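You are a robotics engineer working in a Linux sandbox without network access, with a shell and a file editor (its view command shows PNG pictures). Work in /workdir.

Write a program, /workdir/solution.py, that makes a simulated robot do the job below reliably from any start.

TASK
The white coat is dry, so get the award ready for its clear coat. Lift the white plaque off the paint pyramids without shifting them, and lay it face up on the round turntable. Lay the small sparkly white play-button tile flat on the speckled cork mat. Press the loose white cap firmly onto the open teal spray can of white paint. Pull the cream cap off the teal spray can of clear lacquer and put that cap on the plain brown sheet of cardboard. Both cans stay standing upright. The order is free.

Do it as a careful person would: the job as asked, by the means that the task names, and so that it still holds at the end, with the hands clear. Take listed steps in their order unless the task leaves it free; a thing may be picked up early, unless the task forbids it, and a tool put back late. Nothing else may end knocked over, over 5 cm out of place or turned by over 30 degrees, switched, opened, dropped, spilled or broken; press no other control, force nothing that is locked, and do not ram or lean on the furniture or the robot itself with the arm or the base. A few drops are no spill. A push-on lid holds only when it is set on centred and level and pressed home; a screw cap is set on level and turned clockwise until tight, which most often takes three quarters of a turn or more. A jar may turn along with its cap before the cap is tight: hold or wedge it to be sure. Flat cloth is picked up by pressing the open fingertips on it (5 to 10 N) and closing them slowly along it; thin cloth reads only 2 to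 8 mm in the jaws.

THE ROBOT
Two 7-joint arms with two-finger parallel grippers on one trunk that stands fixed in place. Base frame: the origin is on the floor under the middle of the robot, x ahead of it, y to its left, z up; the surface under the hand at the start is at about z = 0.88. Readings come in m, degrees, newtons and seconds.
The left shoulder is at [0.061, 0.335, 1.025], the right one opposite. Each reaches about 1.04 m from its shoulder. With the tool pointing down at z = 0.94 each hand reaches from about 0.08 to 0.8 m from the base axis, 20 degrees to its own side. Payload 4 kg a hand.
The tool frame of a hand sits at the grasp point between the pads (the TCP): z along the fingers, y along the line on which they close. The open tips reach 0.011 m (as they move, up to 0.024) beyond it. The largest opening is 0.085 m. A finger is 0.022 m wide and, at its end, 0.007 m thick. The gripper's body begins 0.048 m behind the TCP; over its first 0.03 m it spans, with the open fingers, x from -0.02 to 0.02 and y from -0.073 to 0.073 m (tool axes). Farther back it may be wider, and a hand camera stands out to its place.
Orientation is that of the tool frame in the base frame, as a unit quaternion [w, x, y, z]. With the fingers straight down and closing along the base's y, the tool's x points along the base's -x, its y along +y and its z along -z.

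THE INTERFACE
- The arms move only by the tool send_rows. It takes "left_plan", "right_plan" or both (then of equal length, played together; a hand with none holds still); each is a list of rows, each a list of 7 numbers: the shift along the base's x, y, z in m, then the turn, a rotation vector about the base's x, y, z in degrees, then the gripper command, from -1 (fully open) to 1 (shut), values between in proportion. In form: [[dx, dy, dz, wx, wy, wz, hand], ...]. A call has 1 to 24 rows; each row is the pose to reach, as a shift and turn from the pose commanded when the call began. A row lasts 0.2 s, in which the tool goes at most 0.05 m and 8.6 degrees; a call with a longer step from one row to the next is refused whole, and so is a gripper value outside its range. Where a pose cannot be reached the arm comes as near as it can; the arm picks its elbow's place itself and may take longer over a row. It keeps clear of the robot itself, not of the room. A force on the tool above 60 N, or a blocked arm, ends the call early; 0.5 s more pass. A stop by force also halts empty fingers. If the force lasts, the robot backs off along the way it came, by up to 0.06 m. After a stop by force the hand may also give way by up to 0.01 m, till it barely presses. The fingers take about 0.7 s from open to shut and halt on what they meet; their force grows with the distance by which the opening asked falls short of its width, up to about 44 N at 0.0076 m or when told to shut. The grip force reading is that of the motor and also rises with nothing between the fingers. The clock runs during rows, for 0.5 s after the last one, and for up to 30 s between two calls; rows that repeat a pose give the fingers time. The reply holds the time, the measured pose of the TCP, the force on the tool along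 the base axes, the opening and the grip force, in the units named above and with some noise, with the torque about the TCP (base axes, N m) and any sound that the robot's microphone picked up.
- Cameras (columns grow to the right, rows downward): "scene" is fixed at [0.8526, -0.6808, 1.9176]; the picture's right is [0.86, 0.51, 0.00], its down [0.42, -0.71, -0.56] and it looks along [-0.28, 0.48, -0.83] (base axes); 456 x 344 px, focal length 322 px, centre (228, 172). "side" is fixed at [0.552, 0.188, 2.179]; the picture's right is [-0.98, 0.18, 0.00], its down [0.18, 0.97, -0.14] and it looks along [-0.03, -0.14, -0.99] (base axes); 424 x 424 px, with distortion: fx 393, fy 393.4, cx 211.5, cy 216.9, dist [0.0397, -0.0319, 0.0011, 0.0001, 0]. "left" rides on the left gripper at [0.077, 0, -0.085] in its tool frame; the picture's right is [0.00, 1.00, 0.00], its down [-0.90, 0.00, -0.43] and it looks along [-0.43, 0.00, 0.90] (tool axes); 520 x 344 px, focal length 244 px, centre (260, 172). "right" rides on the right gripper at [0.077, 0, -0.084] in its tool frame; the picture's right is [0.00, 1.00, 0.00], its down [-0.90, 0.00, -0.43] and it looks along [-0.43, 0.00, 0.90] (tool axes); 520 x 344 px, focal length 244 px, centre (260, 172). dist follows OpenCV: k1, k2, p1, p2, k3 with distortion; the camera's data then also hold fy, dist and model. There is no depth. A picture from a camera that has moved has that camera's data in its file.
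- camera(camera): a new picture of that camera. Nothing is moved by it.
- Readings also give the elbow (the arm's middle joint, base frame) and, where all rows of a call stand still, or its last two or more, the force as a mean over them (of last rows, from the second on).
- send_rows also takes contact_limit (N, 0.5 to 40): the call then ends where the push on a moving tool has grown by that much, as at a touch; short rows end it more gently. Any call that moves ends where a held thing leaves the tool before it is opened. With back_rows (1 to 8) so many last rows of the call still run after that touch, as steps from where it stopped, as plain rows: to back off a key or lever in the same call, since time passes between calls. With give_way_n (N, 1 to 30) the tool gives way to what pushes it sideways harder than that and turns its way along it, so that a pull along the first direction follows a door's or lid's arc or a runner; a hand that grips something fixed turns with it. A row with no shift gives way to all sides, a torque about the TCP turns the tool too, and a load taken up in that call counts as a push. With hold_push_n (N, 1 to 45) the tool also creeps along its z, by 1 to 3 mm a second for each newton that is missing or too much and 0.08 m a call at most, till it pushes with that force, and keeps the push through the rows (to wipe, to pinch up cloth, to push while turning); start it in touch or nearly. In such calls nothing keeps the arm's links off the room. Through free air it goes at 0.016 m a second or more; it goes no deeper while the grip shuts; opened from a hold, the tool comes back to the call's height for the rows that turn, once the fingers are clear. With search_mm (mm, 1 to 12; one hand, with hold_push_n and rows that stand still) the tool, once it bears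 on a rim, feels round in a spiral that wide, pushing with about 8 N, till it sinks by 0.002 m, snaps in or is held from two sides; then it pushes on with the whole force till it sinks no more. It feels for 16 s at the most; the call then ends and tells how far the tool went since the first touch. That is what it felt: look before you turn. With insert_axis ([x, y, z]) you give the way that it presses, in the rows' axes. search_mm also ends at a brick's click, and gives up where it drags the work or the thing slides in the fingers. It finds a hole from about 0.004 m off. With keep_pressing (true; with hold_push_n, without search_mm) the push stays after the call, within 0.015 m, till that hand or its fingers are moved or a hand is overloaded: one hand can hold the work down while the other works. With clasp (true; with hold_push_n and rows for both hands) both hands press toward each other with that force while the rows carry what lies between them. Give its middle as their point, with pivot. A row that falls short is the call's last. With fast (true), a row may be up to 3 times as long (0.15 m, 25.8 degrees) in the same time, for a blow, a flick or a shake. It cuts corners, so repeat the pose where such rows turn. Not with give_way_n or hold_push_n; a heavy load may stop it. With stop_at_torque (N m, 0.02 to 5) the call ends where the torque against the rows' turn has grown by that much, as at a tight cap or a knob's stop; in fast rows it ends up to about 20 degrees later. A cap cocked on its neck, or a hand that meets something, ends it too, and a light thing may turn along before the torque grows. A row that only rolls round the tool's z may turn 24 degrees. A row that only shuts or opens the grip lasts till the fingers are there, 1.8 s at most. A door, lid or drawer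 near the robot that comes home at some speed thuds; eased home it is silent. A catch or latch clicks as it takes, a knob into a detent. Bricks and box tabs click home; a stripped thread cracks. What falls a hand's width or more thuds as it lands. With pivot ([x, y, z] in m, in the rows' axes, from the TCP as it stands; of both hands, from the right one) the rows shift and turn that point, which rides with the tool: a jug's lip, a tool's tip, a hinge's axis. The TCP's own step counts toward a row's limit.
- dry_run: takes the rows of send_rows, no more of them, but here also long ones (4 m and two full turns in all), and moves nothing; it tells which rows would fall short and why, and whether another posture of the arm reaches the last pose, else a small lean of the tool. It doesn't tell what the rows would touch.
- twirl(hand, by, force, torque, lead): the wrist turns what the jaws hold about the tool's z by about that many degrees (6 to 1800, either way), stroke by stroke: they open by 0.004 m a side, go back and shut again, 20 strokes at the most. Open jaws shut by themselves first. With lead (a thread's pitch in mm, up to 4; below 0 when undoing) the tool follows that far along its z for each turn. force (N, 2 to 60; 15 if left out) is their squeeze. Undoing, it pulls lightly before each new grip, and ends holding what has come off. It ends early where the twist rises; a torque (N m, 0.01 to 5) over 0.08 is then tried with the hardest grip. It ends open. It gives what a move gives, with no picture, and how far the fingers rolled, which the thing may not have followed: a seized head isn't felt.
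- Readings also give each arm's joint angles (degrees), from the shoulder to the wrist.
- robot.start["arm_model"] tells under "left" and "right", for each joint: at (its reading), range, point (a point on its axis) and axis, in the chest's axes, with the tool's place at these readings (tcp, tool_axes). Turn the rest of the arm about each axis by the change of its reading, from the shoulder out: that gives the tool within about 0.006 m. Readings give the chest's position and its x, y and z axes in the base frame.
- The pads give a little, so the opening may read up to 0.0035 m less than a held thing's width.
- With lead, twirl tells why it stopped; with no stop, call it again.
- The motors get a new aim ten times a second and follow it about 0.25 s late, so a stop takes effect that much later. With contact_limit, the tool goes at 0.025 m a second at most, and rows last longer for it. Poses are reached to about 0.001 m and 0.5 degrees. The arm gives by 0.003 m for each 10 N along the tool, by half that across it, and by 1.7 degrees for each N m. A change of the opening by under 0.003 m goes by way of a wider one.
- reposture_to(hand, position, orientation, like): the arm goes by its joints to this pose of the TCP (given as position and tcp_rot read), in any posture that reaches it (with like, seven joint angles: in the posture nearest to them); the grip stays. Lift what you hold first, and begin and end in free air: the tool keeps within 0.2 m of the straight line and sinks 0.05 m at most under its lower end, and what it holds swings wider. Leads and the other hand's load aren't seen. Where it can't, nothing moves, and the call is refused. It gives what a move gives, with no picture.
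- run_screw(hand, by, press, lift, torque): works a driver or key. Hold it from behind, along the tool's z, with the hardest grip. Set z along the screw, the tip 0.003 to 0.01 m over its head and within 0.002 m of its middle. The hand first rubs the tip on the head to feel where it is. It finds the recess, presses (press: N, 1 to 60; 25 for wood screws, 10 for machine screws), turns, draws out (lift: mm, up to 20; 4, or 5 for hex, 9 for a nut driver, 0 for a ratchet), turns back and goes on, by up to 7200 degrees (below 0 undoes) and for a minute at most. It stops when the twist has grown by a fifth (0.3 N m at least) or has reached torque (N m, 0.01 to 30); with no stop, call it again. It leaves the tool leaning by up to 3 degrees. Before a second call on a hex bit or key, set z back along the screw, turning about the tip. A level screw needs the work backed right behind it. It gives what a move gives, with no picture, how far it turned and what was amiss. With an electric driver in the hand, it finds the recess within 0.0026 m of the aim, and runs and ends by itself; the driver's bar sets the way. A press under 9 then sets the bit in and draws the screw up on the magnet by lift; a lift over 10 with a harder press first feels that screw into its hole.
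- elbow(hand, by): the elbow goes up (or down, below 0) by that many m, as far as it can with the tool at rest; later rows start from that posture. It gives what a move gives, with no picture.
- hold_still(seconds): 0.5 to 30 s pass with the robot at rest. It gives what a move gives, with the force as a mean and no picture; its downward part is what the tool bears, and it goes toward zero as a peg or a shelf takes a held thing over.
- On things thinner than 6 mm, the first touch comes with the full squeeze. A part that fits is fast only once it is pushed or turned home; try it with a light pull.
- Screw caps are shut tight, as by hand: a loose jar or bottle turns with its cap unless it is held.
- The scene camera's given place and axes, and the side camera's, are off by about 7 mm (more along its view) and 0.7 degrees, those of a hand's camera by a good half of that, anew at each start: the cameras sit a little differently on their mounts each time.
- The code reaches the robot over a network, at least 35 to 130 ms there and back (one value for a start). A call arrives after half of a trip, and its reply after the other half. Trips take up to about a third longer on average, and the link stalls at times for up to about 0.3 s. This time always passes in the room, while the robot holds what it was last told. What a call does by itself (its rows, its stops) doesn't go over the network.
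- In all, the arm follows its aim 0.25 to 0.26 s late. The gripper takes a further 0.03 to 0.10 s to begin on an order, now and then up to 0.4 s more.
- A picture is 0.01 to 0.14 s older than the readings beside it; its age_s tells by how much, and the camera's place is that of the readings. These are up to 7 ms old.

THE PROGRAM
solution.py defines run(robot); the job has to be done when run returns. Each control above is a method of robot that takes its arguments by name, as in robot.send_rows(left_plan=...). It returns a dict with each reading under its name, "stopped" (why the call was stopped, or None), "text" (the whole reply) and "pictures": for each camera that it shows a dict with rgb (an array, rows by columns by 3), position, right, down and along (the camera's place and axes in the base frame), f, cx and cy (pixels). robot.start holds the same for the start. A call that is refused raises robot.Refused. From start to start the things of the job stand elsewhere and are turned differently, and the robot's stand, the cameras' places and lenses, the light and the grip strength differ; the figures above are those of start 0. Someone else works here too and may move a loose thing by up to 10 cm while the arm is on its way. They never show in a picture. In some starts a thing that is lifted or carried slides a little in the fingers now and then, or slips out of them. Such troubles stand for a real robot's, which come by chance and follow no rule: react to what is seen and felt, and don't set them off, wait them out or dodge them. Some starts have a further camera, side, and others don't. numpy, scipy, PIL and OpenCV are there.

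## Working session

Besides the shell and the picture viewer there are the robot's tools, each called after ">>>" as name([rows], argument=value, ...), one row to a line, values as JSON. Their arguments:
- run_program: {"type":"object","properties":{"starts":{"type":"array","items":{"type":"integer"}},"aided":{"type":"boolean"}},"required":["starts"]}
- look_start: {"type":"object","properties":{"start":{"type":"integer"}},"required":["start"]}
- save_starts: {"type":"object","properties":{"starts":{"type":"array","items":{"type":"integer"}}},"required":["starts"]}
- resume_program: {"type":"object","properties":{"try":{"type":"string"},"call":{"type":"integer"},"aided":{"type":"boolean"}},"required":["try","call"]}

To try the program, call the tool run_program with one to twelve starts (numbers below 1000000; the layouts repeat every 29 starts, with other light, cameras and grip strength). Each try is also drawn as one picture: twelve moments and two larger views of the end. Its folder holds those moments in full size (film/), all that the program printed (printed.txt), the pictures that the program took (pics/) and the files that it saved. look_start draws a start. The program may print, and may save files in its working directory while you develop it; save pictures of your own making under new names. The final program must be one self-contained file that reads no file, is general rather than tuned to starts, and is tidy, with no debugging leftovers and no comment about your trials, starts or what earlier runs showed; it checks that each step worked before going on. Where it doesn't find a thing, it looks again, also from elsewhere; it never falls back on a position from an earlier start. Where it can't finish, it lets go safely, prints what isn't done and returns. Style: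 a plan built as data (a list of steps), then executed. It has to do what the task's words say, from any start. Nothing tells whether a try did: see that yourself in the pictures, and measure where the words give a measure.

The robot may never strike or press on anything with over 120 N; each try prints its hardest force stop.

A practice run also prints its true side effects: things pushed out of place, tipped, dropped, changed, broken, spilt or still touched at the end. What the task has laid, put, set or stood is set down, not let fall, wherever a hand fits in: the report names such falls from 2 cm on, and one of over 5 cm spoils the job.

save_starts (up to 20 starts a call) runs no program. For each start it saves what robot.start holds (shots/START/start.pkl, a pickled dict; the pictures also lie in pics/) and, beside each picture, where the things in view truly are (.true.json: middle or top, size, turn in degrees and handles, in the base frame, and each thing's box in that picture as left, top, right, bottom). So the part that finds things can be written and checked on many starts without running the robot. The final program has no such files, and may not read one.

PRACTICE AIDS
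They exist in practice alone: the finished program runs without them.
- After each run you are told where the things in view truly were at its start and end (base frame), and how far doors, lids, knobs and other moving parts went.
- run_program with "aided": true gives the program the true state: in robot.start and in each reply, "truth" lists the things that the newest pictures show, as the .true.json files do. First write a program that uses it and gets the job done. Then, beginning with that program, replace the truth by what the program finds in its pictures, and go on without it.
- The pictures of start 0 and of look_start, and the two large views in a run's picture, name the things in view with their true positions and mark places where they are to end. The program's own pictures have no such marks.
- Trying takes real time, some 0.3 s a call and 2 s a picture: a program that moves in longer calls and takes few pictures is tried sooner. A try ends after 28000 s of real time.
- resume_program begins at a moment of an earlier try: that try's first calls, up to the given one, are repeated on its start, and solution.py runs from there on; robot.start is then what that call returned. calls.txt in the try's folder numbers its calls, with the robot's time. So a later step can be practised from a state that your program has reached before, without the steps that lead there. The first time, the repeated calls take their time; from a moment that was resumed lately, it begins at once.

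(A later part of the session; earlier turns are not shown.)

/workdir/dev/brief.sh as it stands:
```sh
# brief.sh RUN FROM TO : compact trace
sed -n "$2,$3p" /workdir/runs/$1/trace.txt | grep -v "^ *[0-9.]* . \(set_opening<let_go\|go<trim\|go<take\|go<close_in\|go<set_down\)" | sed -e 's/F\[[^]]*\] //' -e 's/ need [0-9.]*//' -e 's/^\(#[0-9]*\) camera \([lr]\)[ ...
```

```bash
cd /workdir/dev; f(){ grep -v "go<take\|go<close_in\|go<trim\|set_opening<let_go\|raise_elbow" ../runs/$1/trace.txt | sed -e 's/J\[[^]]*\]//' -e 's/Esag[^ ]*//' -e 's/ need [0-9.]*//' | cut -c1-200; }; f 023_start0 | sed -n 18,42p; echo; f 023_start2 | sed -n 18,120p | grep -v "overlook<find"
```

```text
   = survey OK [0.60 0.33 0.16] moved 752.6 white can mid [0.7047, 0.2644, 0.983] yaw 0 lean 0.0 err -0.3,-0.6,13.0 truetilt 0
   = survey OK [0.60 0.27 0.26] moved 523.9 turntable mid [0.4599, -0.2511, 0.894] yaw 0 lean 0.0 err -0.1,-1.1,-8.0 truetilt None
   = survey OK [0.55 0.41 0.39] moved 590.7 plaque mid [0.5902, -0.0238, 0.9366] yaw -0 lean 0.0 err 1.2,-0.8,0.6 truetilt 0
   = survey OK [0.57 0.34 0.26] moved 483.7 white cap mid [0.4401, 0.2006, 0.9054] yaw 0 lean 0.0 err 0.1,0.6,0.4 truetilt 0
   = survey OK [0.62 0.21 0.20] moved 396.8 tile mid [0.3901, 0.0726, 0.8828] yaw 92 lean 0.0 err 0.1,2.6,-0.2 truetilt 0
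   = survey OK [0.64 0.39 0.37] moved 628.0 mat mid [0.4379, 0.45, 0.8825] yaw 85 lean 0.0 err 0.9,-1.0,0.5 truetilt 0
   = survey OK [0.53 0.37 0.33] moved 652.7 cardboard mid [0.4314, -0.4898, 0.8805] yaw 156 lean 0.0 err -1.6,-0.8,-0.5 truetilt 0
>> MODE edge:0.003:0:-90
  51.4 R go<follow<travel<park<_staged n7 p[0.2987, -0.5997, 1.211] h-45 t15 F[0.1, 0.5, 0.1] op0.0851    
  56.5 L go<follow<travel<choose<approach<take n20 p[0.3861, 0.0755, 1.0824] h-90 t-0 F[-0.8, -0.4, 0.7] op0.085    
  57.5 L go<follow<travel<choose<approach<take n2 p[0.3915, 0.0723, 0.9993] h-90 t0 F[-1.0, 0.1, 1.0] op0.085    
#12 camera left picture<look<look<close_in<approach<take tile
   = look OK [0.74] moved 0.7 tile mid [0.3911, 0.0705, 0.8827] yaw 90 lean 0.0 err 1.1,0.5,-0.3 truetilt 0
#13 camera left picture<look<look<close_in<approach<take tile
   = look OK [0.73] moved 0.0 tile mid [0.3911, 0.0705, 0.8827] yaw 90 lean 0.0 err 1.1,0.5,-0.3 truetilt 0
  63.0 L feel<take<_staged n9 p[0.391, 0.0702, 0.8978] h-90 t0 F[0.5, -0.5, 0.1] op0.085    
  65.2 L set_opening<grip<take<_staged n2 p[0.3913, 0.0701, 0.8983] h-90 t0 F[0.0, 0.1, 0.5] op0.069    
  66.4 L set_opening<grip<take<_staged n2 p[0.3912, 0.0702, 0.8987] h-90 t0 F[-0.2, 0.7, 0.8] op0.0649    
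  67.4 L set_opening<grip<take<_staged n2 p[0.3912, 0.0702, 0.8987] h-90 t0 F[-0.2, 0.4, 0.2] op0.0649    
  68.5 L go<lift<_staged n2 p[0.3906, 0.0711, 0.9119] h-90 t0 F[-0.1, 0.8, 0.0] op0.0649    
#14 camera left picture<look_in_hand<lift<_staged tile [tile [0.39, 0.07, 0.883]->[0.391, 0.07, 0.897] yaw -90.0 tilt 0]
   = look_in_hand OK [0.63 0.63] moved 1.8 tile mid [0.3917, 0.0703, 0.8952] yaw 90 lean 1.1 err 0.7,0.3,-1.8 truetilt 0
  74.6 L go<follow<travel<carry<_staged n20 p[0.3361, 0.265, 0.9693] h-24 t0 F[-0.2, 0.1, -0.5] op0.0002   thud stopped in row 16 (left hand): the held thing left the tool; the commanded pose is now t
>> Trouble: the tile has slipped from the fingers.
  75.7 L go<withdraw<empty_hand n2 p[0.3361, 0.2648, 1.029] h-24 t1 F[0.5, 0.7, -1.2] op0.0002   thud 

   = survey OK [0.62 0.36 0.16] moved 760.8 white can mid [0.7517, 0.1172, 0.983] yaw 0 lean 0.0 err 0.7,2.2,13.0 truetilt 0
   = survey OK [0.73 0.33 0.29] moved 480.0 turntable mid [0.4098, -0.2499, 0.894] yaw 0 lean 0.0 err -0.2,0.1,-8.0 truetilt None
   = survey OK [0.62 0.42 0.39] moved 540.0 plaque mid [0.5396, -0.0219, 0.9366] yaw 0 lean 0.0 err 0.6,1.1,0.6 truetilt 0
   = survey OK [0.66 0.35 0.29] moved 438.5 white cap mid [0.3897, 0.201, 0.9054] yaw 0 lean 0.0 err -0.3,1.0,0.4 truetilt 0
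   = survey OK [0.68 0.32 0.29] moved 374.1 tile mid [0.3613, 0.0971, 0.8828] yaw 7 lean 0.0 err 0.3,0.1,-0.2 truetilt 0
   = survey OK [0.64 0.42 0.42] moved 618.3 mat mid [0.4978, 0.3666, 0.8825] yaw 93 lean 0.0 err -1.2,0.6,0.5 truetilt 0
   = survey OK [0.67 0.40 0.31] moved 709.4 cardboard mid [0.4342, -0.561, 0.8805] yaw 113 lean 0.0 err -0.8,2.0,-0.5 truetilt 0
>> MODE edge:0.028:0:-90
  52.3 R go<follow<travel<park<_staged n7 p[0.3002, -0.5989, 1.2111] h-45 t15 F[-0.4, 1.1, 0.4] op0.0852    
  57.3 L go<follow<travel<choose<approach<take n16 p[0.3331, 0.0939, 0.9981] h7 t0 F[-0.1, -0.5, -0.2] op0.0853    
#12 camera left picture<look<look<close_in<approach<take tile
   = look OK [0.74] moved 0.9 tile mid [0.36, 0.0979, 0.8827] yaw 7 lean 0.0 err -1.0,0.9,-0.3 truetilt 0
#13 camera left picture<look<look<close_in<approach<take tile
   = look OK [0.73] moved 0.3 tile mid [0.36, 0.0982, 0.8827] yaw 7 lean 0.0 err -1.0,1.2,-0.3 truetilt 0
  62.7 L feel<take<_staged n9 p[0.3349, 0.0942, 0.8979] h7 t0 F[0.0, 1.3, 0.3] op0.0853    
  64.8 L set_opening<grip<take<_staged n2 p[0.335, 0.0941, 0.8984] h7 t0 F[-0.1, -0.5, 0.3] op0.0691    
  66.0 L set_opening<grip<take<_staged n2 p[0.335, 0.0939, 0.8988] h7 t0 F[-0.2, 0.0, 1.1] op0.0655    
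  67.0 L set_opening<grip<take<_staged n2 p[0.335, 0.0938, 0.8988] h7 t0 F[-0.1, 0.5, 0.3] op0.0655    
  68.0 L go<lift<_staged n2 p[0.3351, 0.094, 0.9132] h7 t0 F[-0.4, 0.1, 0.0] op0.0547    
>> Trouble: the tile has slipped from the fingers.
  69.1 L go<withdraw<empty_hand n2 p[0.3364, 0.0929, 0.9344] h7 t0 F[0.2, -0.1, 0.9] op0.0    stopped in row 2 (left hand): the held thing left the tool; the commanded pose is now the measured o
  70.9 L set_opening<empty_hand n2 p[0.3363, 0.0932, 0.9334] h7 t0 F[0.2, -0.5, 0.3] op0.0852    
#14 camera left picture<find<lay_tile tile
#15 camera left picture<find<lay_tile tile
#16 camera left picture<find<lay_tile tile
   = search OK [0.78 0.74 0.25] moved 14.4 tile mid [0.3611, 0.0983, 0.8828] yaw 8 lean 0.0 err -0.9,1.3,-0.2 truetilt 0
  94.8 L go<follow<travel<choose<approach<take n8 p[0.335, 0.0956, 0.9964] h8 t-0 F[0.6, 0.0, 0.0] op0.0852    
#17 camera left picture<look<look<close_in<approach<take tile
   = look OK [0.74] moved 0.6 tile mid [0.3606, 0.0979, 0.8828] yaw 8 lean 0.0 err -1.4,0.9,-0.2 truetilt 0
#18 camera left picture<look<look<close_in<approach<take tile
   = look OK [0.74] moved 0.4 tile mid [0.3602, 0.098, 0.8828] yaw 8 lean 0.0 err -1.8,1.0,-0.2 truetilt 0
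 103.0 L feel<take<lay_tile n9 p[0.3353, 0.0953, 0.8957] h8 t-0 F[0.9, 0.0, 0.2] op0.0852    
 106.2 L set_opening<grip<take<lay_tile n2 p[0.3351, 0.0944, 0.898] h8 t-0 F[0.3, 1.1, 0.3] op0.069    
 107.4 L set_opening<grip<take<lay_tile n2 p[0.3351, 0.0944, 0.8983] h8 t-0 F[-0.8, 0.4, 0.5] op0.0653    
 108.4 L set_opening<grip<take<lay_tile n2 p[0.3351, 0.0944, 0.8983] h8 t-0 F[0.1, -0.6, 1.1] op0.0653    
 109.5 L go<lift<lay_tile n2 p[0.3352, 0.0944, 0.9115] h8 t-0 F[0.0, 0.6, -0.4] op0.0653    
#19 camera left picture<look_in_hand<lift<lay_tile tile [tile [0.362, 0.097, 0.883]->[0.362, 0.098, 0.897] yaw 7.0 tilt 0]
   = look_in_hand OK [0.68 0.62] moved 0.8 tile mid [0.3605, 0.0986, 0.8964] yaw 8 lean 0.0 err -1.5,0.6,-0.6 truetilt 0
 113.7 L go<follow<travel<carry<lay<lay_tile n20 p[0.3329, 0.0932, 1.0534] h8 t0 F[-1.1, -1.1, 0.3] op0.0002    stopped in row 7 (left hand): the held thing left the tool; the commanded pose is now th
>> Trouble: the tile has slipped from the fingers.
 114.7 L go<withdraw<empty_hand n2 p[0.3319, 0.0912, 1.1148] h8 t0 F[0.2, 0.1, -0.3] op0.0002    
 116.8 L set_opening<empty_hand n2 p[0.3318, 0.091, 1.1146] h8 t0 F[-0.8, 0.3, 0.7] op0.0851    
#20 camera left picture<find<lay_tile tile [tile [0.362, 0.098, 0.897]->[0.352, 0.094, 0.883] yaw 10.0 tilt 0]
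#21 camera left picture<find<lay_tile tile
#22 camera left picture<find<lay_tile tile
   = search OK [0.77 0.74 0.21] moved 155.9 tile mid [0.3516, 0.0953, 0.8828] yaw 10 lean 0.0 err -0.4,1.3,-0.2 truetilt 0
 142.5 L go<follow<travel<choose<approach<take n8 p[0.3517, 0.0931, 0.9947] h10 t-0 F[-0.4, 0.4, -0.4] op0.0851    
#23 camera left picture<look<look<close_in<approach<take tile
   = look OK [0.74] moved 0.5 tile mid [0.3512, 0.095, 0.8828] yaw 10 lean 0.0 err -0.8,1.0,-0.2 truetilt 0
#24 camera left picture<look<look<close_in<approach<take tile
   = look OK [0.73] moved 0.6 tile mid [0.3506, 0.0952, 0.8828] yaw 10 lean 0.0 err -1.4,1.2,-0.2 truetilt 0
 150.4 L feel<take<lay_tile n9 p[0.3513, 0.0954, 0.8974] h10 t-0 F[0.4, 0.3, -0.5] op0.0851    
 152.7 L set_opening<grip<take<lay_tile n2 p[0.3514, 0.0956, 0.8974] h10 t-0 F[-0.2, 0.1, -0.8] op0.0694    
 154.0 L set_opening<grip<take<lay_tile n2 p[0.3513, 0.096, 0.8982] h10 t-0 F[0.8, 1.5, 0.8] op0.0646    
 155.0 L set_opening<grip<take<lay_tile n2 p[0.3513, 0.096, 0.8982] h10 t-0 F[-0.3, 1.6, 2.4] op0.0646    
 156.1 L go<lift<lay_tile n2 p[0.3516, 0.0954, 0.912] h10 t-0 F[-0.2, -0.1, 0.2] op0.0646    
#25 camera left picture<look_in_hand<lift<lay_tile tile [tile [0.352, 0.094, 0.883]->[0.352, 0.096, 0.897] yaw 10.0 tilt 0]
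   = look_in_hand OK [0.61 0.60] moved 2.4 tile mid [0.352, 0.0964, 0.8977] yaw 10 lean 0.0 err 0.0,0.4,0.7 truetilt 0
 162.9 L go<follow<travel<carry<lay<lay_tile n20 p[0.4988, 0.3687, 1.1335] h10 t-0 F[-0.4, 0.9, 0.2] op0.0646    
 164.6 L go<follow<travel<carry<lay<lay_tile n8 p[0.4992, 0.3646, 1.0193] h10 t-1 F[2.2, 0.0, -3.0] op0.0001    stopped in row 6 (left hand): the held thing left the tool; the commanded pose is now th
>> Trouble: the tile has slipped from the fingers.
 165.6 L go<withdraw<empty_hand n2 p[0.4996, 0.3645, 1.0781] h10 t-0 F[-0.2, -0.3, -0.8] op0.0001    
 167.5 L set_opening<empty_hand n2 p[0.4998, 0.3645, 1.0779] h10 t-1 F[0.2, 0.0, 1.1] op0.0853    
#26 camera left picture<find<lay_tile tile [tile [0.352, 0.096, 0.897]->[0.503, 0.346, 0.888] yaw 9.0 tilt 0]
#27 camera left picture<find<lay_tile tile
#28 camera left picture<find<lay_tile tile
   = search OK [0.79 0.76 0.76] moved 118.7 tile mid [0.5022, 0.3469, 0.8878] yaw 9 lean 0.0 err -0.8,0.9,-0.2 truetilt 0
 195.6 L go<follow<travel<park<approach<take n9 p[0.3007, 0.5997, 1.2108] h45 t15 F[0.3, 0.2, 0.5] op0.0852    
 204.3 L reposture<park<approach<take<lay_tile n0 p[0.3007, 0.5993, 1.2101] h45 t15 F[0.3, 0.0, 0.0] op0.0852    
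 207.7 L go<follow<travel<choose<approach<take n13 p[0.4992, 0.3483, 1.0035] h10 t-0 F[-0.2, -1.3, 0.9] op0.0852    
#29 camera left picture<look<look<close_in<approach<take tile
   = look OK [0.73] moved 0.4 tile mid [0.5019, 0.3471, 0.8878] yaw 9 lean 0.0 err -1.1,1.1,-0.2 truetilt 0
#30 camera left picture<look<look<close_in<approach<take tile
   = look OK [0.71] moved 0.3 tile mid [0.5021, 0.3471, 0.8878] yaw 9 lean 0.0 err -0.9,1.1,-0.2 truetilt 0
 214.5 L feel<take<lay_tile n9 p[0.5011, 0.3481, 0.9038] h9 t-0 F[-0.5, -0.2, -0.9] op0.0846    
 217.6 L set_opening<grip<take<lay_tile n2 p[0.5021, 0.3459, 0.903] h9 t-0 F[-0.5, -0.3, -0.6] op0.0687    
 218.9 L set_opening<grip<take<lay_tile n2 p[0.5021, 0.3459, 0.9031] h9 t-0 F[-0.3, 0.2, 0.0] op0.0649    
 220.1 L set_opening<grip<take<lay_tile n2 p[0.5021, 0.3459, 0.9031] h9 t-0 F[-0.6, 0.9, -0.9] op0.0649    
 221.1 L go<lift<lay_tile n2 p[0.5027, 0.3468, 0.9165] h9 t-0 F[-0.5, 0.4, -0.5] op0.0649    
#31 camera left picture<look_in_hand<lift<lay_tile tile [tile [0.503, 0.346, 0.888]->[0.503, 0.347, 0.902] yaw 9.0 tilt 0]
   = look_in_hand OK [0.64 0.61] moved 1.1 tile mid [0.5017, 0.3477, 0.9008] yaw 9 lean 0.0 err -1.3,0.7,-1.2 truetilt 0
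 223.3 L go<follow<travel<carry<lay<lay_tile n1 p[0.4992, 0.3657, 0.9154] h9 t-0 F[-0.6, 0.0, -0.2] op0.0649    
#32 camera left picture<look_in_hand<carry<lay<lay_tile tile [tile [0.503, 0.347, 0.902]->[0.5, 0.366, 0.901] yaw 9.0 tilt 0]
   = look_in_hand OK [0.65 0.62] moved 0.5 tile mid [0.4984, 0.3665, 0.9001] yaw 9 lean 0.1 err -1.6,0.5,-0.9 truetilt 0
#33 camera left picture<look<look<lay<lay_tile mat
   = look OK [0.51] moved 0.1 mat mid [0.4986, 0.3668, 0.8825] yaw 93 lean 0.0 err -0.4,0.8,0.5 truetilt 0
 225.9 L go<set_down<lay<lay_tile n1 p[0.4994, 0.3657, 0.9157] h9 t-0 F[0.3, 0.3, -0.2] op0.0649    
 226.7 L go<set_down<lay<lay_tile n1 p[0.4996, 0.3657, 0.9144] h9 t-0 F[-0.3, 0.2, -0.1] op0.0649    
 228.9 L feel<set_down<lay<lay_tile n14 p[0.5, 0.3658, 0.9032] h9 t-0 F[0.5, -0.1, 0.9] op0.0649    stopped in row 8 (left hand): the force on the tool changed by as much as was asked; the commanded p
 231.3 L go<let_go<set_down<lay<lay_tile n3 p[0.5001, 0.3657, 0.9437] h9 t-0 F[-0.3, -0.1, 0.2] op0.0851    
 232.4 L go<withdraw<let_go<set_down<lay<lay_tile n2 p[0.5005, 0.3647, 1.0032] h9 t-0 F[0.4, -0.3, -0.6] op0.0851    
#34 camera left picture<look<look<lay<lay_tile tile [tile [0.5, 0.366, 0.901]->[0.501, 0.366, 0.888] yaw 9.0 tilt 0]
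   = look OK [0.73] moved 0.5 tile mid [0.4997, 0.3667, 0.8878] yaw 9 lean 0.0 err -1.3,0.7,-0.2 truetilt 0
 235.3 L go<follow<travel<overlook<review n8 p[0.407, 0.356, 1.0873] h4 t25 F[-0.7, -0.2, 0.4] op0.0851    
```

```bash
cd /workdir/runs; ls 023_start2; cat 023_start2/printed.txt | head; for f in 01[5-9]_*/trace.txt 02[0-2]_*/trace.txt; do grep -B1 "has slipped" $f | grep -v "^--" | paste - - | sed -e 's/F\[.*>> Trouble://' -e 's/ n[0-9]* p/ p/' | awk -v f=${f%/*} '{print f, $0}' | cut -c1-170; done; sed -n 1,40p ../dev/harness.py
```

```text
calls.txt
film
film.png
log.pkl
pics
printed.txt
solution.py
trace.txt
MODE edge:0.028:0:-90
Trouble: the tile has slipped from the fingers.
Trouble: the tile has slipped from the fingers.
Trouble: the tile has slipped from the fingers.
017_start13   70.6 L go<travel<carry<put_aside<_staged p[0.3898, 0.2502, 0.94] h-49 t13  the white cap has slipped from the fingers.
017_start18   72.1 L go<travel<bring_beside<press_cap_on p[0.4733, 0.1907, 1.0045] h-20 t16  the white cap has slipped from the fingers.
017_start18  203.2 L go<travel<carry<lay<lay_tile p[0.4093, 0.3532, 0.9195] h-1 t-2  the tile has slipped from the fingers.
017_start18  249.7 L feel<set_down<lay<lay_tile p[0.3835, 0.4143, 0.915] h-2 t0  the tile has slipped from the fingers.
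017_start22  112.8 L go<travel<carry<lay<lay_tile p[0.2897, 0.4868, 0.9185] h-57 t-1  the tile has slipped from the fingers.
017_start67   72.4 L go<travel<bring_beside<press_cap_on p[0.3945, 0.2945, 1.0812] h-61 t8  the white cap has slipped from the fingers.
021_start103  111.6 L go<travel<carry<lay<lay_tile p[0.4441, 0.4666, 0.9206] h-67 t1  the tile has slipped from the fingers.
021_start106  115.9 L go<travel<carry<lay<lay_tile p[0.3956, 0.3993, 0.916] h-79 t-2  the tile has slipped from the fingers.
022_start124   70.2 L go<travel<bring_beside<press_cap_on p[0.5189, 0.2301, 1.1314] h-30 t8  the white cap has slipped from the fingers.
022_start142   69.9 L go<travel<bring_beside<press_cap_on p[0.6448, 0.2448, 1.1319] h-26 t24  the white cap has slipped from the fingers.
022_start144  107.7 L go<travel<carry<lay<lay_tile p[0.2938, 0.2388, 0.9213] h-12 t-1  the tile has slipped from the fingers.
022_start144  153.7 L go<travel<carry<lay<lay_tile p[0.3216, 0.4078, 0.9214] h-11 t-0  the tile has slipped from the fingers.
022_start144  264.7 L go<travel<carry<lay<lay_tile p[0.3295, 0.4582, 0.919] h-13 t-0  the tile has slipped from the fingers.
022_start144  313.9 L go<travel<carry<lay<lay_tile p[0.3302, 0.4547, 0.9178] h-14 t0  the tile has slipped from the fingers.
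022_start144  383.5 L go<travel<carry<lay<lay_tile p[0.2789, 0.3416, 1.1533] h54 t8  the tile has slipped from the fingers.
for f in('p0_head.py','p1_arm.py','p2_things.py','p3_eyes.py','p3b_eyes.py'): exec(compile(open('/workdir/dev/'+f).read(),f,'exec'))
from logs import *
np.set_printoptions(precision=4,suppress=True,linewidth=200)
NAMES={'painted plaque':'plaque','turntable plate':'turntable','opal play button':'tile','cork mat':'mat','white paint spray can':'white can','lacquer spray can':'lacquer can','cardboard scrap':'cardboard'}
class FakeLink:
    def __init__(s,read): s.readings=read
def truth_of(e,prev=None):
    """name -> Thing at its true pose"""
    T=the_things(); out={}
    for t in e['truth'] or []:
        n=NAMES.get(t['name'])
        if t['name']=='spray can cap':
            if t['centre'][1]<-0.85: continue
            n='white cap' if t['centre'][1]>-0.09 else 'cream cap'
        if n is None: continue
        if n in out and 'centre' not in t: continue
        th=replace(T[n]); c=np.array(t.get('centre',t.get('top')),float)
        if n=='turntable': c[2]=TABLE
        elif 'foot_top_z' in t: c[2]-=t['size'][2]/2
        else: c[2]=TABLE
        if abs(c[2]-TABLE)<0.0016: c[2]=TABLE
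        th.foot=c; th.found=True; th.rot=turn(UP*(t.get('yaw',0)+(90 if n=='plaque' else 0))); th.tilt=t.get('tilt',0)
        out[n]=th
    return out
def make_view(e,cams,blockers=()):
    link=FakeLink(e['read']); arms={n:Arm(link,n) for n in('left','right')}
    arm=arms[e['cam']]; other=arms['left' if e['cam']=='right' else 'right']
    arm.partner=other; v=View(e["pic"],cams[e["cam"]],arm,blockers if isinstance(blockers,list) else list(blockers)); v.rgb=e['pic']['rgb']; v.cam=e['cam']; v.arm=arm
    return v
def draw(v,things,scale=2):
    im=cv2.resize(v.rgb,None,fx=scale,fy=scale,interpolation=cv2.INTER_CUBIC)
    for th in things:
        p,_=th.outline(v.eye); sh=v.shows(p,th)
        for q,s in zip(v.pixels(p)*scale,sh):
            if abs(q).max()<5000: cv2.circle(im,(int(q[0]),int(q[1])),1,(255,0,0) if s else (0,0,255),-1)
    return im
```

```bash
cd /workdir/dev; f(){ sed -n '/STAGED/,$p' ../runs/$1/trace.txt | grep -v "go<take\|go<close_in\|go<trim\|set_opening<let_go\|raise_elbow\|overlook<\|go<set_down\|go<probe\|let_go\|park<\|camera left picture<find<lay_tile tile$" | sed -e 's/J\[[^]]*\]//' -e 's/Esag[^ ]*//' -e 's/ need [0-9.]*//' -e 's/camera left picture<//' -e 's/stopped in row.*/STOP/'| cut -c1-190 | sed '/carry<lay/,$d'; }; for s in 1 4 6 7 8 9; do echo == $s; f 023_start$s; done
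```

```text
== 1
>> STAGED
#16 find<lay_tile tile [tile [0.413, 0.379, 0.899]->[0.412, 0.377, 0.887] yaw -178.0 tilt 6]
   = search OK [0.76 0.76 0.76] moved 5.6 tile mid [0.4108, 0.3764, 0.8857] yaw 2 lean 6.1 err -1.2,-0.6,-1.3 truetilt 6
 105.7 L go<follow<travel<choose<approach<take n10 p[0.4118, 0.373, 1.0006] h2 t-0 F[0.0, -1.4, -0.7] op0.0852    
#19 look<look<close_in<approach<take tile
   = look OK [0.72] moved 0.7 tile mid [0.4111, 0.3758, 0.8857] yaw 2 lean 6.1 err -0.9,-1.2,-1.3 truetilt 6
#20 look<look<close_in<approach<take tile
   = look OK [0.62] moved 0.5 tile mid [0.4116, 0.3756, 0.8857] yaw 2 lean 6.1 err -0.4,-1.4,-1.3 truetilt 6
 113.8 L feel<take<lay_tile n9 p[0.4116, 0.3724, 0.9007] h2 t0 F[0.6, -0.1, -0.8] op0.0852    
 116.5 L set_opening<grip<take<lay_tile n2 p[0.4122, 0.3737, 0.9023] h2 t0 F[-1.0, -1.6, 4.4] op0.0698    
 117.7 L set_opening<grip<take<lay_tile n2 p[0.4128, 0.373, 0.9055] h2 t-0 F[-0.5, -1.8, 12.8] op0.0557    
 119.9 L set_opening<take<lay_tile n2 p[0.4124, 0.3733, 0.906] h2 t-0 F[-0.1, -0.6, 1.0] op0.0851    
 122.1 L go<withdraw<take<lay_tile n2 p[0.4113, 0.3747, 1.002] h2 t0 F[-0.3, 0.2, 0.7] op0.0851    
 128.3 L go<follow<travel<choose<approach<take n11 p[0.4346, 0.3752, 1.0021] h2 t0 F[0.0, 1.1, 0.0] op0.0851    
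#21 look<look<close_in<approach<take tile [tile [0.412, 0.377, 0.887]->[0.389, 0.337, 0.883] yaw 178.0 tilt 0]
   = look OK [0.75 0.41 0.38] moved 46.1 tile mid [0.3884, 0.3359, 0.8828] yaw -2 lean 0.0 err -0.6,-1.1,-0.2 truetilt 0
#22 look<look<review<lay_tile mat
   = look OK [0.62] moved 1.0 mat mid [0.4096, 0.5027, 0.8825] yaw 2 lean 0.0 err -1.4,-1.3,0.5 truetilt 0
 146.1 L go<follow<travel<choose<approach<probe n13 p[0.4076, 0.3321, 1.0084] h60 t-0 F[-0.5, 0.3, -0.3] op0.0851    
#23 look<look<close_in<approach<probe tile
   = look OK [0.76] moved 0.7 tile mid [0.3891, 0.3359, 0.8828] yaw -2 lean 0.0 err 0.1,-1.1,-0.2 truetilt 0
#24 look<look<close_in<approach<probe tile
   = look OK [0.76] moved 0.2 tile mid [0.3892, 0.3358, 0.8828] yaw -2 lean 0.0 err 0.2,-1.2,-0.2 truetilt 0
 150.6 L set_opening<probe<draw_clear<lay_tile n2 p[0.4087, 0.3327, 0.9672] h60 t-0 F[-0.6, 0.4, -0.1] op0.0    
 154.4 L feel<probe<draw_clear<lay_tile n11 p[0.409, 0.3326, 0.9103] h60 t-0 F[0.1, 0.8, 1.4] op0.0    STOP
 157.7 L draw<draw_clear<lay_tile n14 p[0.476, 0.3146, 0.9103] h60 t-0 F[-0.7, -0.2, 3.3] op0.0    
 159.2 L go<end_probe<draw_clear<lay_tile n3 p[0.4764, 0.3144, 0.9699] h60 t-0 F[0.0, -0.4, 0.3] op0.0    
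 161.2 L set_opening<end_probe<draw_clear<lay_tile n2 p[0.4764, 0.3143, 0.9697] h60 t-0 F[0.0, 0.3, -0.5] op0.0851    
#25 look<look<draw_clear<lay_tile tile [tile [0.389, 0.337, 0.883]->[0.454, 0.32, 0.883] yaw 178.0 tilt 0]
   = look OK [0.76] moved 3.2 tile mid [0.4538, 0.3187, 0.8828] yaw -1 lean 0.0 err -0.2,-1.3,-0.2 truetilt 0
 170.5 L go<follow<travel<choose<approach<take n13 p[0.4538, 0.3183, 0.9963] h-1 t0 F[0.3, 0.8, 0.5] op0.0851    
#26 look<look<close_in<approach<take tile
   = look OK [0.75] moved 1.0 tile mid [0.4529, 0.3186, 0.8828] yaw -2 lean 0.0 err -1.1,-1.4,-0.2 truetilt 0
#27 look<look<close_in<approach<take tile
   = look OK [0.73] moved 0.2 tile mid [0.4527, 0.3187, 0.8828] yaw -2 lean 0.0 err -1.3,-1.3,-0.2 truetilt 0
 178.5 L feel<take<lay_tile n9 p[0.4525, 0.319, 0.8968] h-1 t0 F[-0.8, 0.5, 0.2] op0.0851    
 180.4 L set_opening<grip<take<lay_tile n2 p[0.4526, 0.3192, 0.8971] h-1 t0 F[0.4, -0.2, -0.6] op0.0691    
 181.6 L set_opening<grip<take<lay_tile n2 p[0.4528, 0.319, 0.8981] h-1 t0 F[-0.9, 0.3, 2.7] op0.0648    
 182.6 L set_opening<grip<take<lay_tile n2 p[0.4528, 0.319, 0.8981] h-1 t0 F[-0.5, 0.1, 2.2] op0.0648    
 183.6 L go<lift<lay_tile n2 p[0.4533, 0.3186, 0.9105] h-1 t0 F[0.7, -1.4, -1.1] op0.0648    
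#28 look_in_hand<lift<lay_tile tile [tile [0.454, 0.32, 0.883]->[0.455, 0.319, 0.896] yaw 179.0 tilt 0]
   = look_in_hand OK [0.60 0.60] moved 2.1 tile mid [0.4547, 0.3169, 0.8954] yaw -1 lean 1.4 err -0.3,-2.1,-0.6 truetilt 0
== 4
>> STAGED
#16 find<lay_tile tile [tile [0.337, 0.324, 0.901]->[0.336, 0.323, 0.886] yaw 30.0 tilt 3]
   = search OK [0.78 0.76 0.76] moved 8.4 tile mid [0.336, 0.3241, 0.8828] yaw 30 lean 0.0 err -0.0,1.1,-3.2 truetilt 3
#19 look<look<review<lay_tile mat
   = look OK [0.60] moved 2.0 mat mid [0.3346, 0.4671, 0.8825] yaw -179 lean 0.0 err -0.4,1.1,0.5 truetilt 0
 110.8 L go<follow<travel<choose<approach<probe n14 p[0.3517, 0.3108, 1.0066] h-47 t-0 F[0.4, 0.2, -0.2] op0.0847    
#20 look<look<close_in<approach<probe tile
   = look OK [0.59] moved 0.6 tile mid [0.3356, 0.3246, 0.8828] yaw 31 lean 0.0 err -0.4,1.6,-3.2 truetilt 3
#21 look<look<close_in<approach<probe tile
   = look OK [0.52] moved 0.1 tile mid [0.3356, 0.3244, 0.8828] yaw 31 lean 0.0 err -0.4,1.4,-3.2 truetilt 3
 116.0 L set_opening<probe<draw_clear<lay_tile n2 p[0.3516, 0.3115, 0.9663] h-47 t-0 F[0.5, -0.5, -0.1] op0.0002    
 119.6 L feel<probe<draw_clear<lay_tile n11 p[0.3526, 0.3131, 0.9131] h-47 t-0 F[-0.2, -0.2, 0.7] op0.0002    STOP
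 122.9 L draw<draw_clear<lay_tile n14 p[0.4139, 0.2777, 0.9087] h-47 t-0 F[-0.5, 1.2, 4.3] op0.0002    
 124.1 L go<end_probe<draw_clear<lay_tile n3 p[0.4136, 0.2784, 0.968] h-47 t0 F[0.4, 0.0, 1.0] op0.0002    
 125.7 L set_opening<end_probe<draw_clear<lay_tile n2 p[0.4137, 0.2784, 0.9679] h-47 t-0 F[0.1, 0.1, 0.1] op0.085    
#22 look<look<draw_clear<lay_tile tile [tile [0.336, 0.323, 0.886]->[0.376, 0.299, 0.883] yaw 31.0 tilt 0]
   = look OK [0.73 0.33 0.31] moved 23.0 tile mid [0.3757, 0.2999, 0.8828] yaw 32 lean 0.0 err -0.3,0.9,-0.2 truetilt 0
 131.0 L go<follow<travel<choose<approach<take n17 p[0.3758, 0.3, 0.9982] h31 t0 F[-1.2, 0.5, -0.3] op0.085    
#23 look<look<close_in<approach<take tile
   = look OK [0.75] moved 0.6 tile mid [0.3753, 0.2993, 0.8828] yaw 32 lean 0.0 err -0.7,0.3,-0.2 truetilt 0
#24 look<look<close_in<approach<take tile
   = look OK [0.75] moved 0.9 tile mid [0.3744, 0.2994, 0.8828] yaw 32 lean 0.0 err -1.6,0.4,-0.2 truetilt 0
 137.4 L feel<take<lay_tile n9 p[0.3736, 0.2998, 0.8967] h31 t0 F[-0.1, -0.3, 0.3] op0.085    
 140.2 L set_opening<grip<take<lay_tile n2 p[0.3745, 0.2993, 0.8986] h31 t-0 F[0.5, 0.6, -0.1] op0.0691    
 141.4 L set_opening<grip<take<lay_tile n2 p[0.3744, 0.2994, 0.8987] h31 t0 F[-0.2, -0.5, 1.1] op0.0651    
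 142.4 L set_opening<grip<take<lay_tile n2 p[0.3744, 0.2994, 0.8987] h31 t0 F[0.2, 0.1, 0.7] op0.0651    
 143.4 L go<lift<lay_tile n2 p[0.3737, 0.2999, 0.9125] h31 t0 F[-0.2, 0.0, -0.8] op0.0651    
#25 look_in_hand<lift<lay_tile tile [tile [0.376, 0.299, 0.883]->[0.375, 0.3, 0.897] yaw 31.0 tilt 0]
   = look_in_hand OK [0.68 0.62] moved 1.3 tile mid [0.3731, 0.301, 0.8961] yaw 32 lean 0.1 err -1.9,1.0,-0.9 truetilt 0
== 6
>> STAGED
#19 find<lay_tile tile [tile [0.508, 0.442, 0.899]->[0.508, 0.441, 0.886] yaw 73.0 tilt 5]
   = search OK [0.78 0.76 0.76] moved 6.5 tile mid [0.5081, 0.4404, 0.8828] yaw 73 lean 0.0 err 0.1,-0.6,-3.2 truetilt 5
#22 look<look<review<lay_tile mat
   = look OK [0.61] moved 0.8 mat mid [0.3826, 0.4793, 0.8825] yaw 73 lean 0.0 err 0.6,-0.7,0.5 truetilt 0
 127.2 L go<follow<travel<choose<approach<probe n11 p[0.5285, 0.4342, 1.0063] h13 t-0 F[-0.9, 0.5, 0.3] op0.0851    
#23 look<look<close_in<approach<probe tile
   = look OK [0.53] moved 0.7 tile mid [0.5086, 0.4399, 0.8828] yaw 73 lean 0.0 err 0.6,-1.1,-3.2 truetilt 5
#24 look<look<close_in<approach<probe tile
   = look OK [0.51] moved 0.3 tile mid [0.5087, 0.4401, 0.8828] yaw 73 lean 0.0 err 0.7,-0.9,-3.2 truetilt 5
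 131.9 L set_opening<probe<draw_clear<lay_tile n2 p[0.5298, 0.4332, 0.9662] h13 t0 F[0.6, 0.4, 0.0] op0.0001    
 136.4 L feel<probe<draw_clear<lay_tile n11 p[0.5287, 0.4338, 0.9107] h13 t0 F[0.6, 1.0, -0.3] op0.0001    STOP
 139.7 L draw<draw_clear<lay_tile n14 p[0.5963, 0.4152, 0.9088] h13 t-0 F[-1.2, -0.5, 3.6] op0.0001    
 140.9 L go<end_probe<draw_clear<lay_tile n3 p[0.5971, 0.4155, 0.9667] h13 t0 F[-0.4, -0.1, -0.1] op0.0001    
 142.6 L set_opening<end_probe<draw_clear<lay_tile n2 p[0.5972, 0.4155, 0.9669] h13 t0 F[-0.6, 0.7, 0.1] op0.0853    
#25 look<look<draw_clear<lay_tile tile [tile [0.508, 0.441, 0.886]->[0.561, 0.425, 0.883] yaw 73.0 tilt 0]
   = look OK [0.76] moved 14.4 tile mid [0.5623, 0.4248, 0.8828] yaw 73 lean 0.0 err 1.3,-0.2,-0.2 truetilt 0
 147.1 L go<follow<travel<choose<approach<take n15 p[0.5605, 0.4274, 0.996] h73 t-0 F[-0.4, 0.0, 0.5] op0.0853    
#26 look<look<close_in<approach<take tile
   = look OK [0.75] moved 0.7 tile mid [0.5618, 0.4253, 0.8828] yaw 73 lean 0.0 err 0.8,0.3,-0.2 truetilt 0
#27 look<look<close_in<approach<take tile
   = look OK [0.74] moved 0.4 tile mid [0.562, 0.4256, 0.8828] yaw 73 lean 0.0 err 1.0,0.6,-0.2 truetilt 0
 152.9 L feel<take<lay_tile n9 p[0.5627, 0.427, 0.8966] h73 t-0 F[-0.5, 0.8, -0.2] op0.0853    
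 155.6 L set_opening<grip<take<lay_tile n2 p[0.5616, 0.4251, 0.8972] h73 t-0 F[0.1, 0.3, -0.6] op0.0691    
 156.7 L set_opening<grip<take<lay_tile n2 p[0.5613, 0.4251, 0.8978] h73 t-0 F[0.0, 1.1, 2.2] op0.0647    
 157.7 L set_opening<grip<take<lay_tile n2 p[0.5613, 0.4251, 0.8978] h73 t-0 F[-0.3, 1.2, 2.2] op0.0647    
 158.6 L go<lift<lay_tile n2 p[0.5614, 0.424, 0.9117] h73 t-0 F[0.7, -0.6, -0.6] op0.0647    
#28 look_in_hand<lift<lay_tile tile [tile [0.561, 0.425, 0.883]->[0.562, 0.424, 0.897] yaw 73.0 tilt 0]
   = look_in_hand OK [0.68 0.61] moved 0.7 tile mid [0.5629, 0.4245, 0.8966] yaw 73 lean 0.1 err 0.9,0.5,-0.4 truetilt 0
== 7
>> STAGED
#16 find<lay_tile tile [tile [0.341, 0.413, 0.9]->[0.34, 0.413, 0.887] yaw 87.0 tilt 4]
   = search OK [0.79 0.77 0.77] moved 8.6 tile mid [0.3405, 0.414, 0.8828] yaw 87 lean 0.0 err 0.5,1.0,-4.2 truetilt 4
 109.9 L go<follow<travel<choose<approach<take n10 p[0.3379, 0.3881, 0.9993] h87 t-0 F[-0.1, 0.5, -0.6] op0.0849    
#19 look<look<close_in<approach<take tile
   = look OK [0.71] moved 0.7 tile mid [0.3399, 0.4137, 0.8828] yaw 87 lean 0.0 err -0.1,0.7,-4.2 truetilt 4
#20 look<look<close_in<approach<take tile
   = look OK [0.67] moved 0.6 tile mid [0.3393, 0.4136, 0.8828] yaw 88 lean 0.0 err -0.7,0.6,-4.2 truetilt 4
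 116.5 L feel<take<lay_tile n9 p[0.3379, 0.3879, 0.898] h88 t-0 F[0.4, -0.2, 0.2] op0.0849    
 118.5 L set_opening<grip<take<lay_tile n2 p[0.3382, 0.3879, 0.8984] h88 t-0 F[0.1, 1.1, -0.8] op0.0699    
 120.1 L set_opening<grip<take<lay_tile n2 p[0.3383, 0.3878, 0.8986] h88 t-0 F[0.0, 0.8, 0.4] op0.0651    
 121.2 L set_opening<grip<take<lay_tile n2 p[0.3383, 0.3878, 0.8986] h88 t-0 F[0.3, -0.6, 1.2] op0.0651    
 122.2 L go<lift<lay_tile n2 p[0.3377, 0.3885, 0.9123] h88 t-0 F[0.4, 0.7, -0.7] op0.0651    
#21 look_in_hand<lift<lay_tile tile [tile [0.34, 0.413, 0.887]->[0.339, 0.413, 0.9] yaw 87.0 tilt 4]
   = look_in_hand OK [0.56 0.64] moved 3.4 tile mid [0.3395, 0.415, 0.8996] yaw 87 lean 3.4 err 0.5,2.0,-0.4 truetilt 4
== 8
>> STAGED
#16 find<lay_tile tile [tile [0.417, 0.455, 0.9]->[0.416, 0.455, 0.887] yaw 179.0 tilt 6]
   = search OK [0.76 0.76 0.76] moved 3.8 tile mid [0.4153, 0.4556, 0.8878] yaw -1 lean 7.1 err -0.7,0.6,0.8 truetilt 6
 100.5 L go<follow<travel<choose<approach<take n12 p[0.4129, 0.4532, 1.0029] h-1 t-0 F[0.4, 0.4, 0.6] op0.0848    
#19 look<look<close_in<approach<take tile
   = look OK [0.71] moved 0.9 tile mid [0.416, 0.4562, 0.8878] yaw -2 lean 7.1 err -0.0,1.2,0.8 truetilt 6
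#20 look<look<close_in<approach<take tile
   = look OK [0.72] moved 0.2 tile mid [0.4161, 0.4563, 0.8878] yaw -2 lean 7.1 err 0.1,1.3,0.8 truetilt 6
 106.9 L feel<take<lay_tile n9 p[0.4152, 0.4543, 0.9028] h-1 t-0 F[-0.2, 0.5, 0.2] op0.0848    
 108.8 L set_opening<grip<take<lay_tile n2 p[0.4151, 0.4544, 0.9028] h-1 t0 F[0.1, 0.3, 0.0] op0.0699    
 110.5 L set_opening<grip<take<lay_tile n2 p[0.4174, 0.4552, 0.9078] h-1 t0 F[0.3, 0.4, -0.2] op0.0544    STOP
 111.8 L set_opening<take<lay_tile n2 p[0.4173, 0.4551, 0.9077] h-1 t0 F[-0.6, -0.1, 0.1] op0.0851    
 114.2 L go<withdraw<take<lay_tile n2 p[0.4155, 0.4542, 1.0039] h-2 t0 F[0.1, 0.5, -0.6] op0.0851    
 115.3 L go<follow<travel<choose<approach<take n1 p[0.4416, 0.454, 1.0043] h-2 t0 F[0.5, -0.6, 0.4] op0.0851    
#21 look<look<close_in<approach<take tile [tile [0.416, 0.455, 0.887]->[0.417, 0.443, 0.886] yaw 178.0 tilt 5]
   = look OK [0.73] moved 11.8 tile mid [0.4171, 0.4446, 0.8878] yaw -2 lean 7.1 err 0.1,1.6,1.8 truetilt 5
#22 look<look<close_in<approach<take tile
   = look OK [0.69] moved 0.2 tile mid [0.4173, 0.4444, 0.8878] yaw -2 lean 7.1 err 0.3,1.4,1.8 truetilt 5
 121.5 L feel<take<lay_tile n9 p[0.4417, 0.4421, 0.9035] h-2 t0 F[0.8, 0.6, -1.0] op0.0851    
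 123.5 L set_opening<grip<take<lay_tile n2 p[0.4418, 0.4422, 0.9037] h-2 t0 F[-0.2, -0.9, -0.9] op0.0693    
 124.7 L set_opening<grip<take<lay_tile n2 p[0.4425, 0.4427, 0.9052] h-2 t0 F[0.5, 0.2, 1.7] op0.0548    
 126.1 L set_opening<take<lay_tile n2 p[0.4416, 0.4418, 0.9032] h-2 t0 F[0.6, 0.2, -0.4] op0.0854    
 128.4 L go<withdraw<take<lay_tile n2 p[0.4419, 0.4422, 1.0044] h-2 t0 F[0.6, 0.3, -0.1] op0.0854    
 129.3 L go<follow<travel<choose<approach<take n1 p[0.4171, 0.4431, 1.0036] h-2 t0 F[-0.4, 0.5, 0.0] op0.0854    
#23 look<look<close_in<approach<take tile [tile [0.417, 0.443, 0.886]->[0.416, 0.435, 0.886] yaw 175.0 tilt 4]
   = look OK [0.73] moved 7.8 tile mid [0.4171, 0.4367, 0.8878] yaw -5 lean 7.1 err 1.1,1.7,1.8 truetilt 4
#24 look<look<close_in<approach<take tile
   = look OK [0.69] moved 0.5 tile mid [0.4166, 0.4366, 0.8878] yaw -5 lean 7.1 err 0.6,1.6,1.8 truetilt 4
 135.5 L feel<take<lay_tile n9 p[0.4157, 0.4347, 0.9031] h-6 t0 F[-0.1, 0.7, -0.9] op0.0854    
 137.5 L set_opening<grip<take<lay_tile n2 p[0.4159, 0.4348, 0.9026] h-5 t0 F[0.3, 0.2, 0.0] op0.0694    
 138.7 L set_opening<grip<take<lay_tile n2 p[0.4165, 0.4349, 0.9053] h-5 t0 F[0.8, 0.2, 4.7] op0.0543    
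 140.1 L set_opening<take<lay_tile n2 p[0.4159, 0.4351, 0.9032] h-5 t0 F[-0.3, -0.7, 0.4] op0.0851    
 142.3 L go<withdraw<take<lay_tile n2 p[0.4163, 0.4349, 1.0033] h-5 t0 F[-0.1, 1.0, -0.4] op0.0851    
#25 look<look<review<lay_tile mat [tile [0.416, 0.435, 0.886]->[0.416, 0.428, 0.886] yaw 174.0 tilt 4] [mat [0.442, 0.576, 0.882]->[0.44, 0.574, 0.882] yaw 80.0 tilt 0]
   = look OK [0.67] moved 3.1 mat mid [0.4393, 0.5748, 0.8825] yaw 80 lean 0.0 err -0.7,0.8,0.5 truetilt 0
 149.4 L go<follow<travel<choose<approach<probe n9 p[0.4212, 0.418, 1.0117] h16 t-0 F[-0.2, 0.6, -0.1] op0.0851    
#26 look<look<close_in<approach<probe tile
   = look OK [0.71] moved 7.3 tile mid [0.4163, 0.4294, 0.8878] yaw -6 lean 7.1 err 0.3,1.4,1.8 truetilt 4
#27 look<look<close_in<approach<probe tile
   = look OK [0.68] moved 0.2 tile mid [0.4165, 0.4293, 0.8878] yaw -6 lean 7.1 err 0.5,1.3,1.8 truetilt 4
 154.2 L set_opening<probe<draw_clear<lay_tile n2 p[0.4216, 0.4113, 0.9717] h16 t0 F[0.6, 0.7, 0.9] op0.0    
 158.0 L feel<probe<draw_clear<lay_tile n11 p[0.4213, 0.4101, 0.9112] h16 t0 F[0.0, 0.0, -0.4] op0.0    
 159.2 L go<end_probe<draw_clear<lay_tile n3 p[0.4211, 0.4094, 0.9715] h16 t0 F[-0.5, 0.0, 1.0] op0.0    
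 161.0 L set_opening<end_probe<draw_clear<lay_tile n2 p[0.4213, 0.4094, 0.9713] h16 t0 F[0.4, -0.1, 0.1] op0.0853    
#28 look<look<draw_clear<lay_tile tile [tile [0.416, 0.428, 0.886]->[0.374, 0.369, 0.883] yaw 168.0 tilt 0]
   = look OK [0.75 0.39 0.32] moved 73.3 tile mid [0.3736, 0.3701, 0.8828] yaw 168 lean 0.0 err -0.4,1.1,-0.2 truetilt 0
 165.3 L go<follow<travel<choose<approach<take n11 p[0.3728, 0.3695, 0.9979] h-12 t0 F[-0.6, 0.3, -0.5] op0.0853    
#29 look<look<close_in<approach<take tile
   = look OK [0.73] moved 0.7 tile mid [0.3743, 0.3704, 0.8828] yaw 168 lean 0.0 err 0.3,1.4,-0.2 truetilt 0
#30 look<look<close_in<approach<take tile
   = look OK [0.72] moved 0.1 tile mid [0.3742, 0.3704, 0.8828] yaw 168 lean 0.0 err 0.2,1.4,-0.2 truetilt 0
 171.1 L feel<take<lay_tile n9 p[0.3738, 0.3699, 0.8975] h-12 t-0 F[-0.4, -0.5, 0.4] op0.0853    
 173.1 L set_opening<grip<take<lay_tile n2 p[0.3738, 0.37, 0.8979] h-12 t-0 F[0.8, -0.9, 0.2] op0.069    
 174.3 L set_opening<grip<take<lay_tile n2 p[0.3736, 0.3703, 0.8983] h-12 t-0 F[-0.1, -0.1, 0.9] op0.0648    
 175.3 L set_opening<grip<take<lay_tile n2 p[0.3736, 0.3703, 0.8983] h-12 t-0 F[-0.8, 0.0, -0.4] op0.0648    
 176.3 L go<lift<lay_tile n2 p[0.3739, 0.3706, 0.9116] h-12 t-0 F[-0.6, 0.3, -0.4] op0.0648    
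#31 look_in_hand<lift<lay_tile tile [tile [0.374, 0.369, 0.883]->[0.375, 0.37, 0.897] yaw 168.0 tilt 0]
   = look_in_hand OK [0.67 0.64] moved 2.1 tile mid [0.3757, 0.372, 0.8972] yaw 168 lean 0.0 err 0.7,2.0,0.2 truetilt 0
== 9
>> STAGED
#16 find<lay_tile tile [tile [0.273, 0.396, 0.901]->[0.273, 0.396, 0.888] yaw -13.0 tilt 0]
   = search OK [0.80 0.76 0.76] moved 3.0 tile mid [0.2739, 0.3977, 0.8877] yaw 167 lean 0.0 err 0.9,1.7,-0.3 truetilt 0
 110.2 L go<follow<travel<choose<approach<take n14 p[0.2734, 0.3977, 1.0029] h-14 t-0 F[-0.2, 0.6, -0.6] op0.0852    
#19 look<look<close_in<approach<take tile
   = look OK [0.75] moved 0.5 tile mid [0.2744, 0.3976, 0.8877] yaw 167 lean 0.0 err 1.4,1.6,-0.3 truetilt 0
#20 look<look<close_in<approach<take tile
   = look OK [0.74] moved 0.6 tile mid [0.2749, 0.3974, 0.8877] yaw 167 lean 0.0 err 1.9,1.4,-0.3 truetilt 0
 119.2 L feel<take<lay_tile n9 p[0.275, 0.398, 0.9032] h-13 t0 F[0.3, -0.8, 0.5] op0.0852    
 121.2 L set_opening<grip<take<lay_tile n2 p[0.2751, 0.3979, 0.9033] h-13 t0 F[0.3, 0.5, 0.1] op0.0693    
 122.4 L set_opening<grip<take<lay_tile n2 p[0.2751, 0.3979, 0.9034] h-13 t0 F[-0.5, -0.4, 0.5] op0.0651    
 123.4 L set_opening<grip<take<lay_tile n2 p[0.2751, 0.3979, 0.9034] h-13 t0 F[0.5, -0.2, 0.9] op0.0651    
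 124.3 L go<lift<lay_tile n2 p[0.2746, 0.3979, 0.9173] h-13 t0 F[-0.1, 0.0, -0.9] op0.0651    
#21 look_in_hand<lift<lay_tile tile [tile [0.273, 0.396, 0.888]->[0.273, 0.398, 0.902] yaw -14.0 tilt 1]
   = look_in_hand OK [0.63 0.63] moved 2.3 tile mid [0.2752, 0.3996, 0.9014] yaw 167 lean 1.6 err 2.2,1.6,-0.6 truetilt 1
```

```bash
cd /workdir/dev; head -50 t15.py; echo ...; head -30 t14.py; for f in ../runs/02[12]_*/trace.txt; do echo ${f:8:14} $(grep "go<travel<carry<lay<lay_tile" $f | grep -o " n[0-9]* p[^]]*]" | tr -d '\n' | sed 's/p\[[0-9.]*, [0-9.]*,//g'); done
```

```text
exec(open('harness.py').read())
import sys
L=pickle.load(open(f'/workdir/runs/{sys.argv[1]}/log.pkl','rb'))
for i in eval(sys.argv[2]):
    e=L[i]; TH=the_things()
    for n,(f,ro,found,fallen,capped) in e['belief'].items():
        t=TH[n]; t.foot,t.rot,t.found=f,ro,found
        if capped is not None: t.set_capped(capped)
    arm=Arm(FakeLink(e['read']),e['cam']); w,ide=arm.wrist_and_elbow(arm.pose); el=arm.reading('elbow')
    print(i,arm.pose,'wrist',w.round(3),'el',el,'ideal',ide.round(3))
    for n in('white can','lacquer can'):
        t=TH[n]; print(n,t.foot.round(3),t.top)
        for nm,E in(('real',el),('ideal',ide)):
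            P=np.array([w+s*(E-w) for s in np.linspace(0,1,11)]); print('  ',nm,t.distance(P).round(3))
...
exec(open('harness.py').read())
import sys
for r in allruns(sys.argv[1]):
    L=pickle.load(open(f'/workdir/runs/{r}/log.pkl','rb')); out=[]
    for i,e in enumerate(L):
        if 'belief' not in e: continue
        TH=the_things()
        for n,(f,ro,found,fallen,capped) in e['belief'].items():
            t=TH[n]; t.foot,t.rot,t.found=f,ro,found
        arm=Arm(FakeLink(e['read']),e['cam']); w,ide=arm.wrist_and_elbow(arm.pose); el=arm.reading('elbow')
        P=np.array([end+s*(el-end) for end in(w,arm.shoulder) for s in np.linspace(0.1,1,10)])
        gap=min([t.distance(P).min() for t in TH.values() if t.found]+[P[:,2].min()-TABLE])-0.05
        out.append((gap,ide[2]-el[2],length((ide-el)[:2]),i,e['cam'][0],e['tag'],round(arm.pose.tilt)))
    g=min(out); s=max(out,key=lambda o:o[1])
    print(r,'min gap %.3f sag %.2f lat %.2f'%g[:3],g[3:],'| max sag gap %.3f sag %.2f lat %.2f'%s[:3],s[3:],'| n sag>0.05: %d/%d'%(sum(o[1]>0.05 for o in out),len(out)))
021_start100/t n14 0.9158]
021_start103/t n20 0.9206] n6 0.9153]
021_start106/t n14 0.916] n1 0.9165]
021_start112/t n14 0.9148]
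021_start113/t n12 0.9123]
021_start114/t n14 0.9145]
021_start115/t n16 0.915]
021_start19/tr n14 0.9154]
021_start86/tr n16 0.9175]
021_start88/tr n14 0.9148]
021_start95/tr n20 0.9154]
021_start96/tr n16 0.9141]
022_start115/t n16 0.9163]
022_start119/t n14 0.9143]
022_start124/t n20 0.9204] n2 0.9154]
022_start125/t n18 0.9134]
022_start131/t n14 0.9153]
022_start133/t n16 0.9161]
022_start135/t n14 0.9171]
022_start139/t n14 0.9159]
022_start142/t n12 0.9153]
022_start143/t n16 0.9148]
022_start144/t n16 0.9213] n10 0.9214] n10 0.919] n1 0.9178] n1 0.9158] n4 0.9158] n15 1.1533] n6 0.9157]
022_start173/t n16 0.9157]
```

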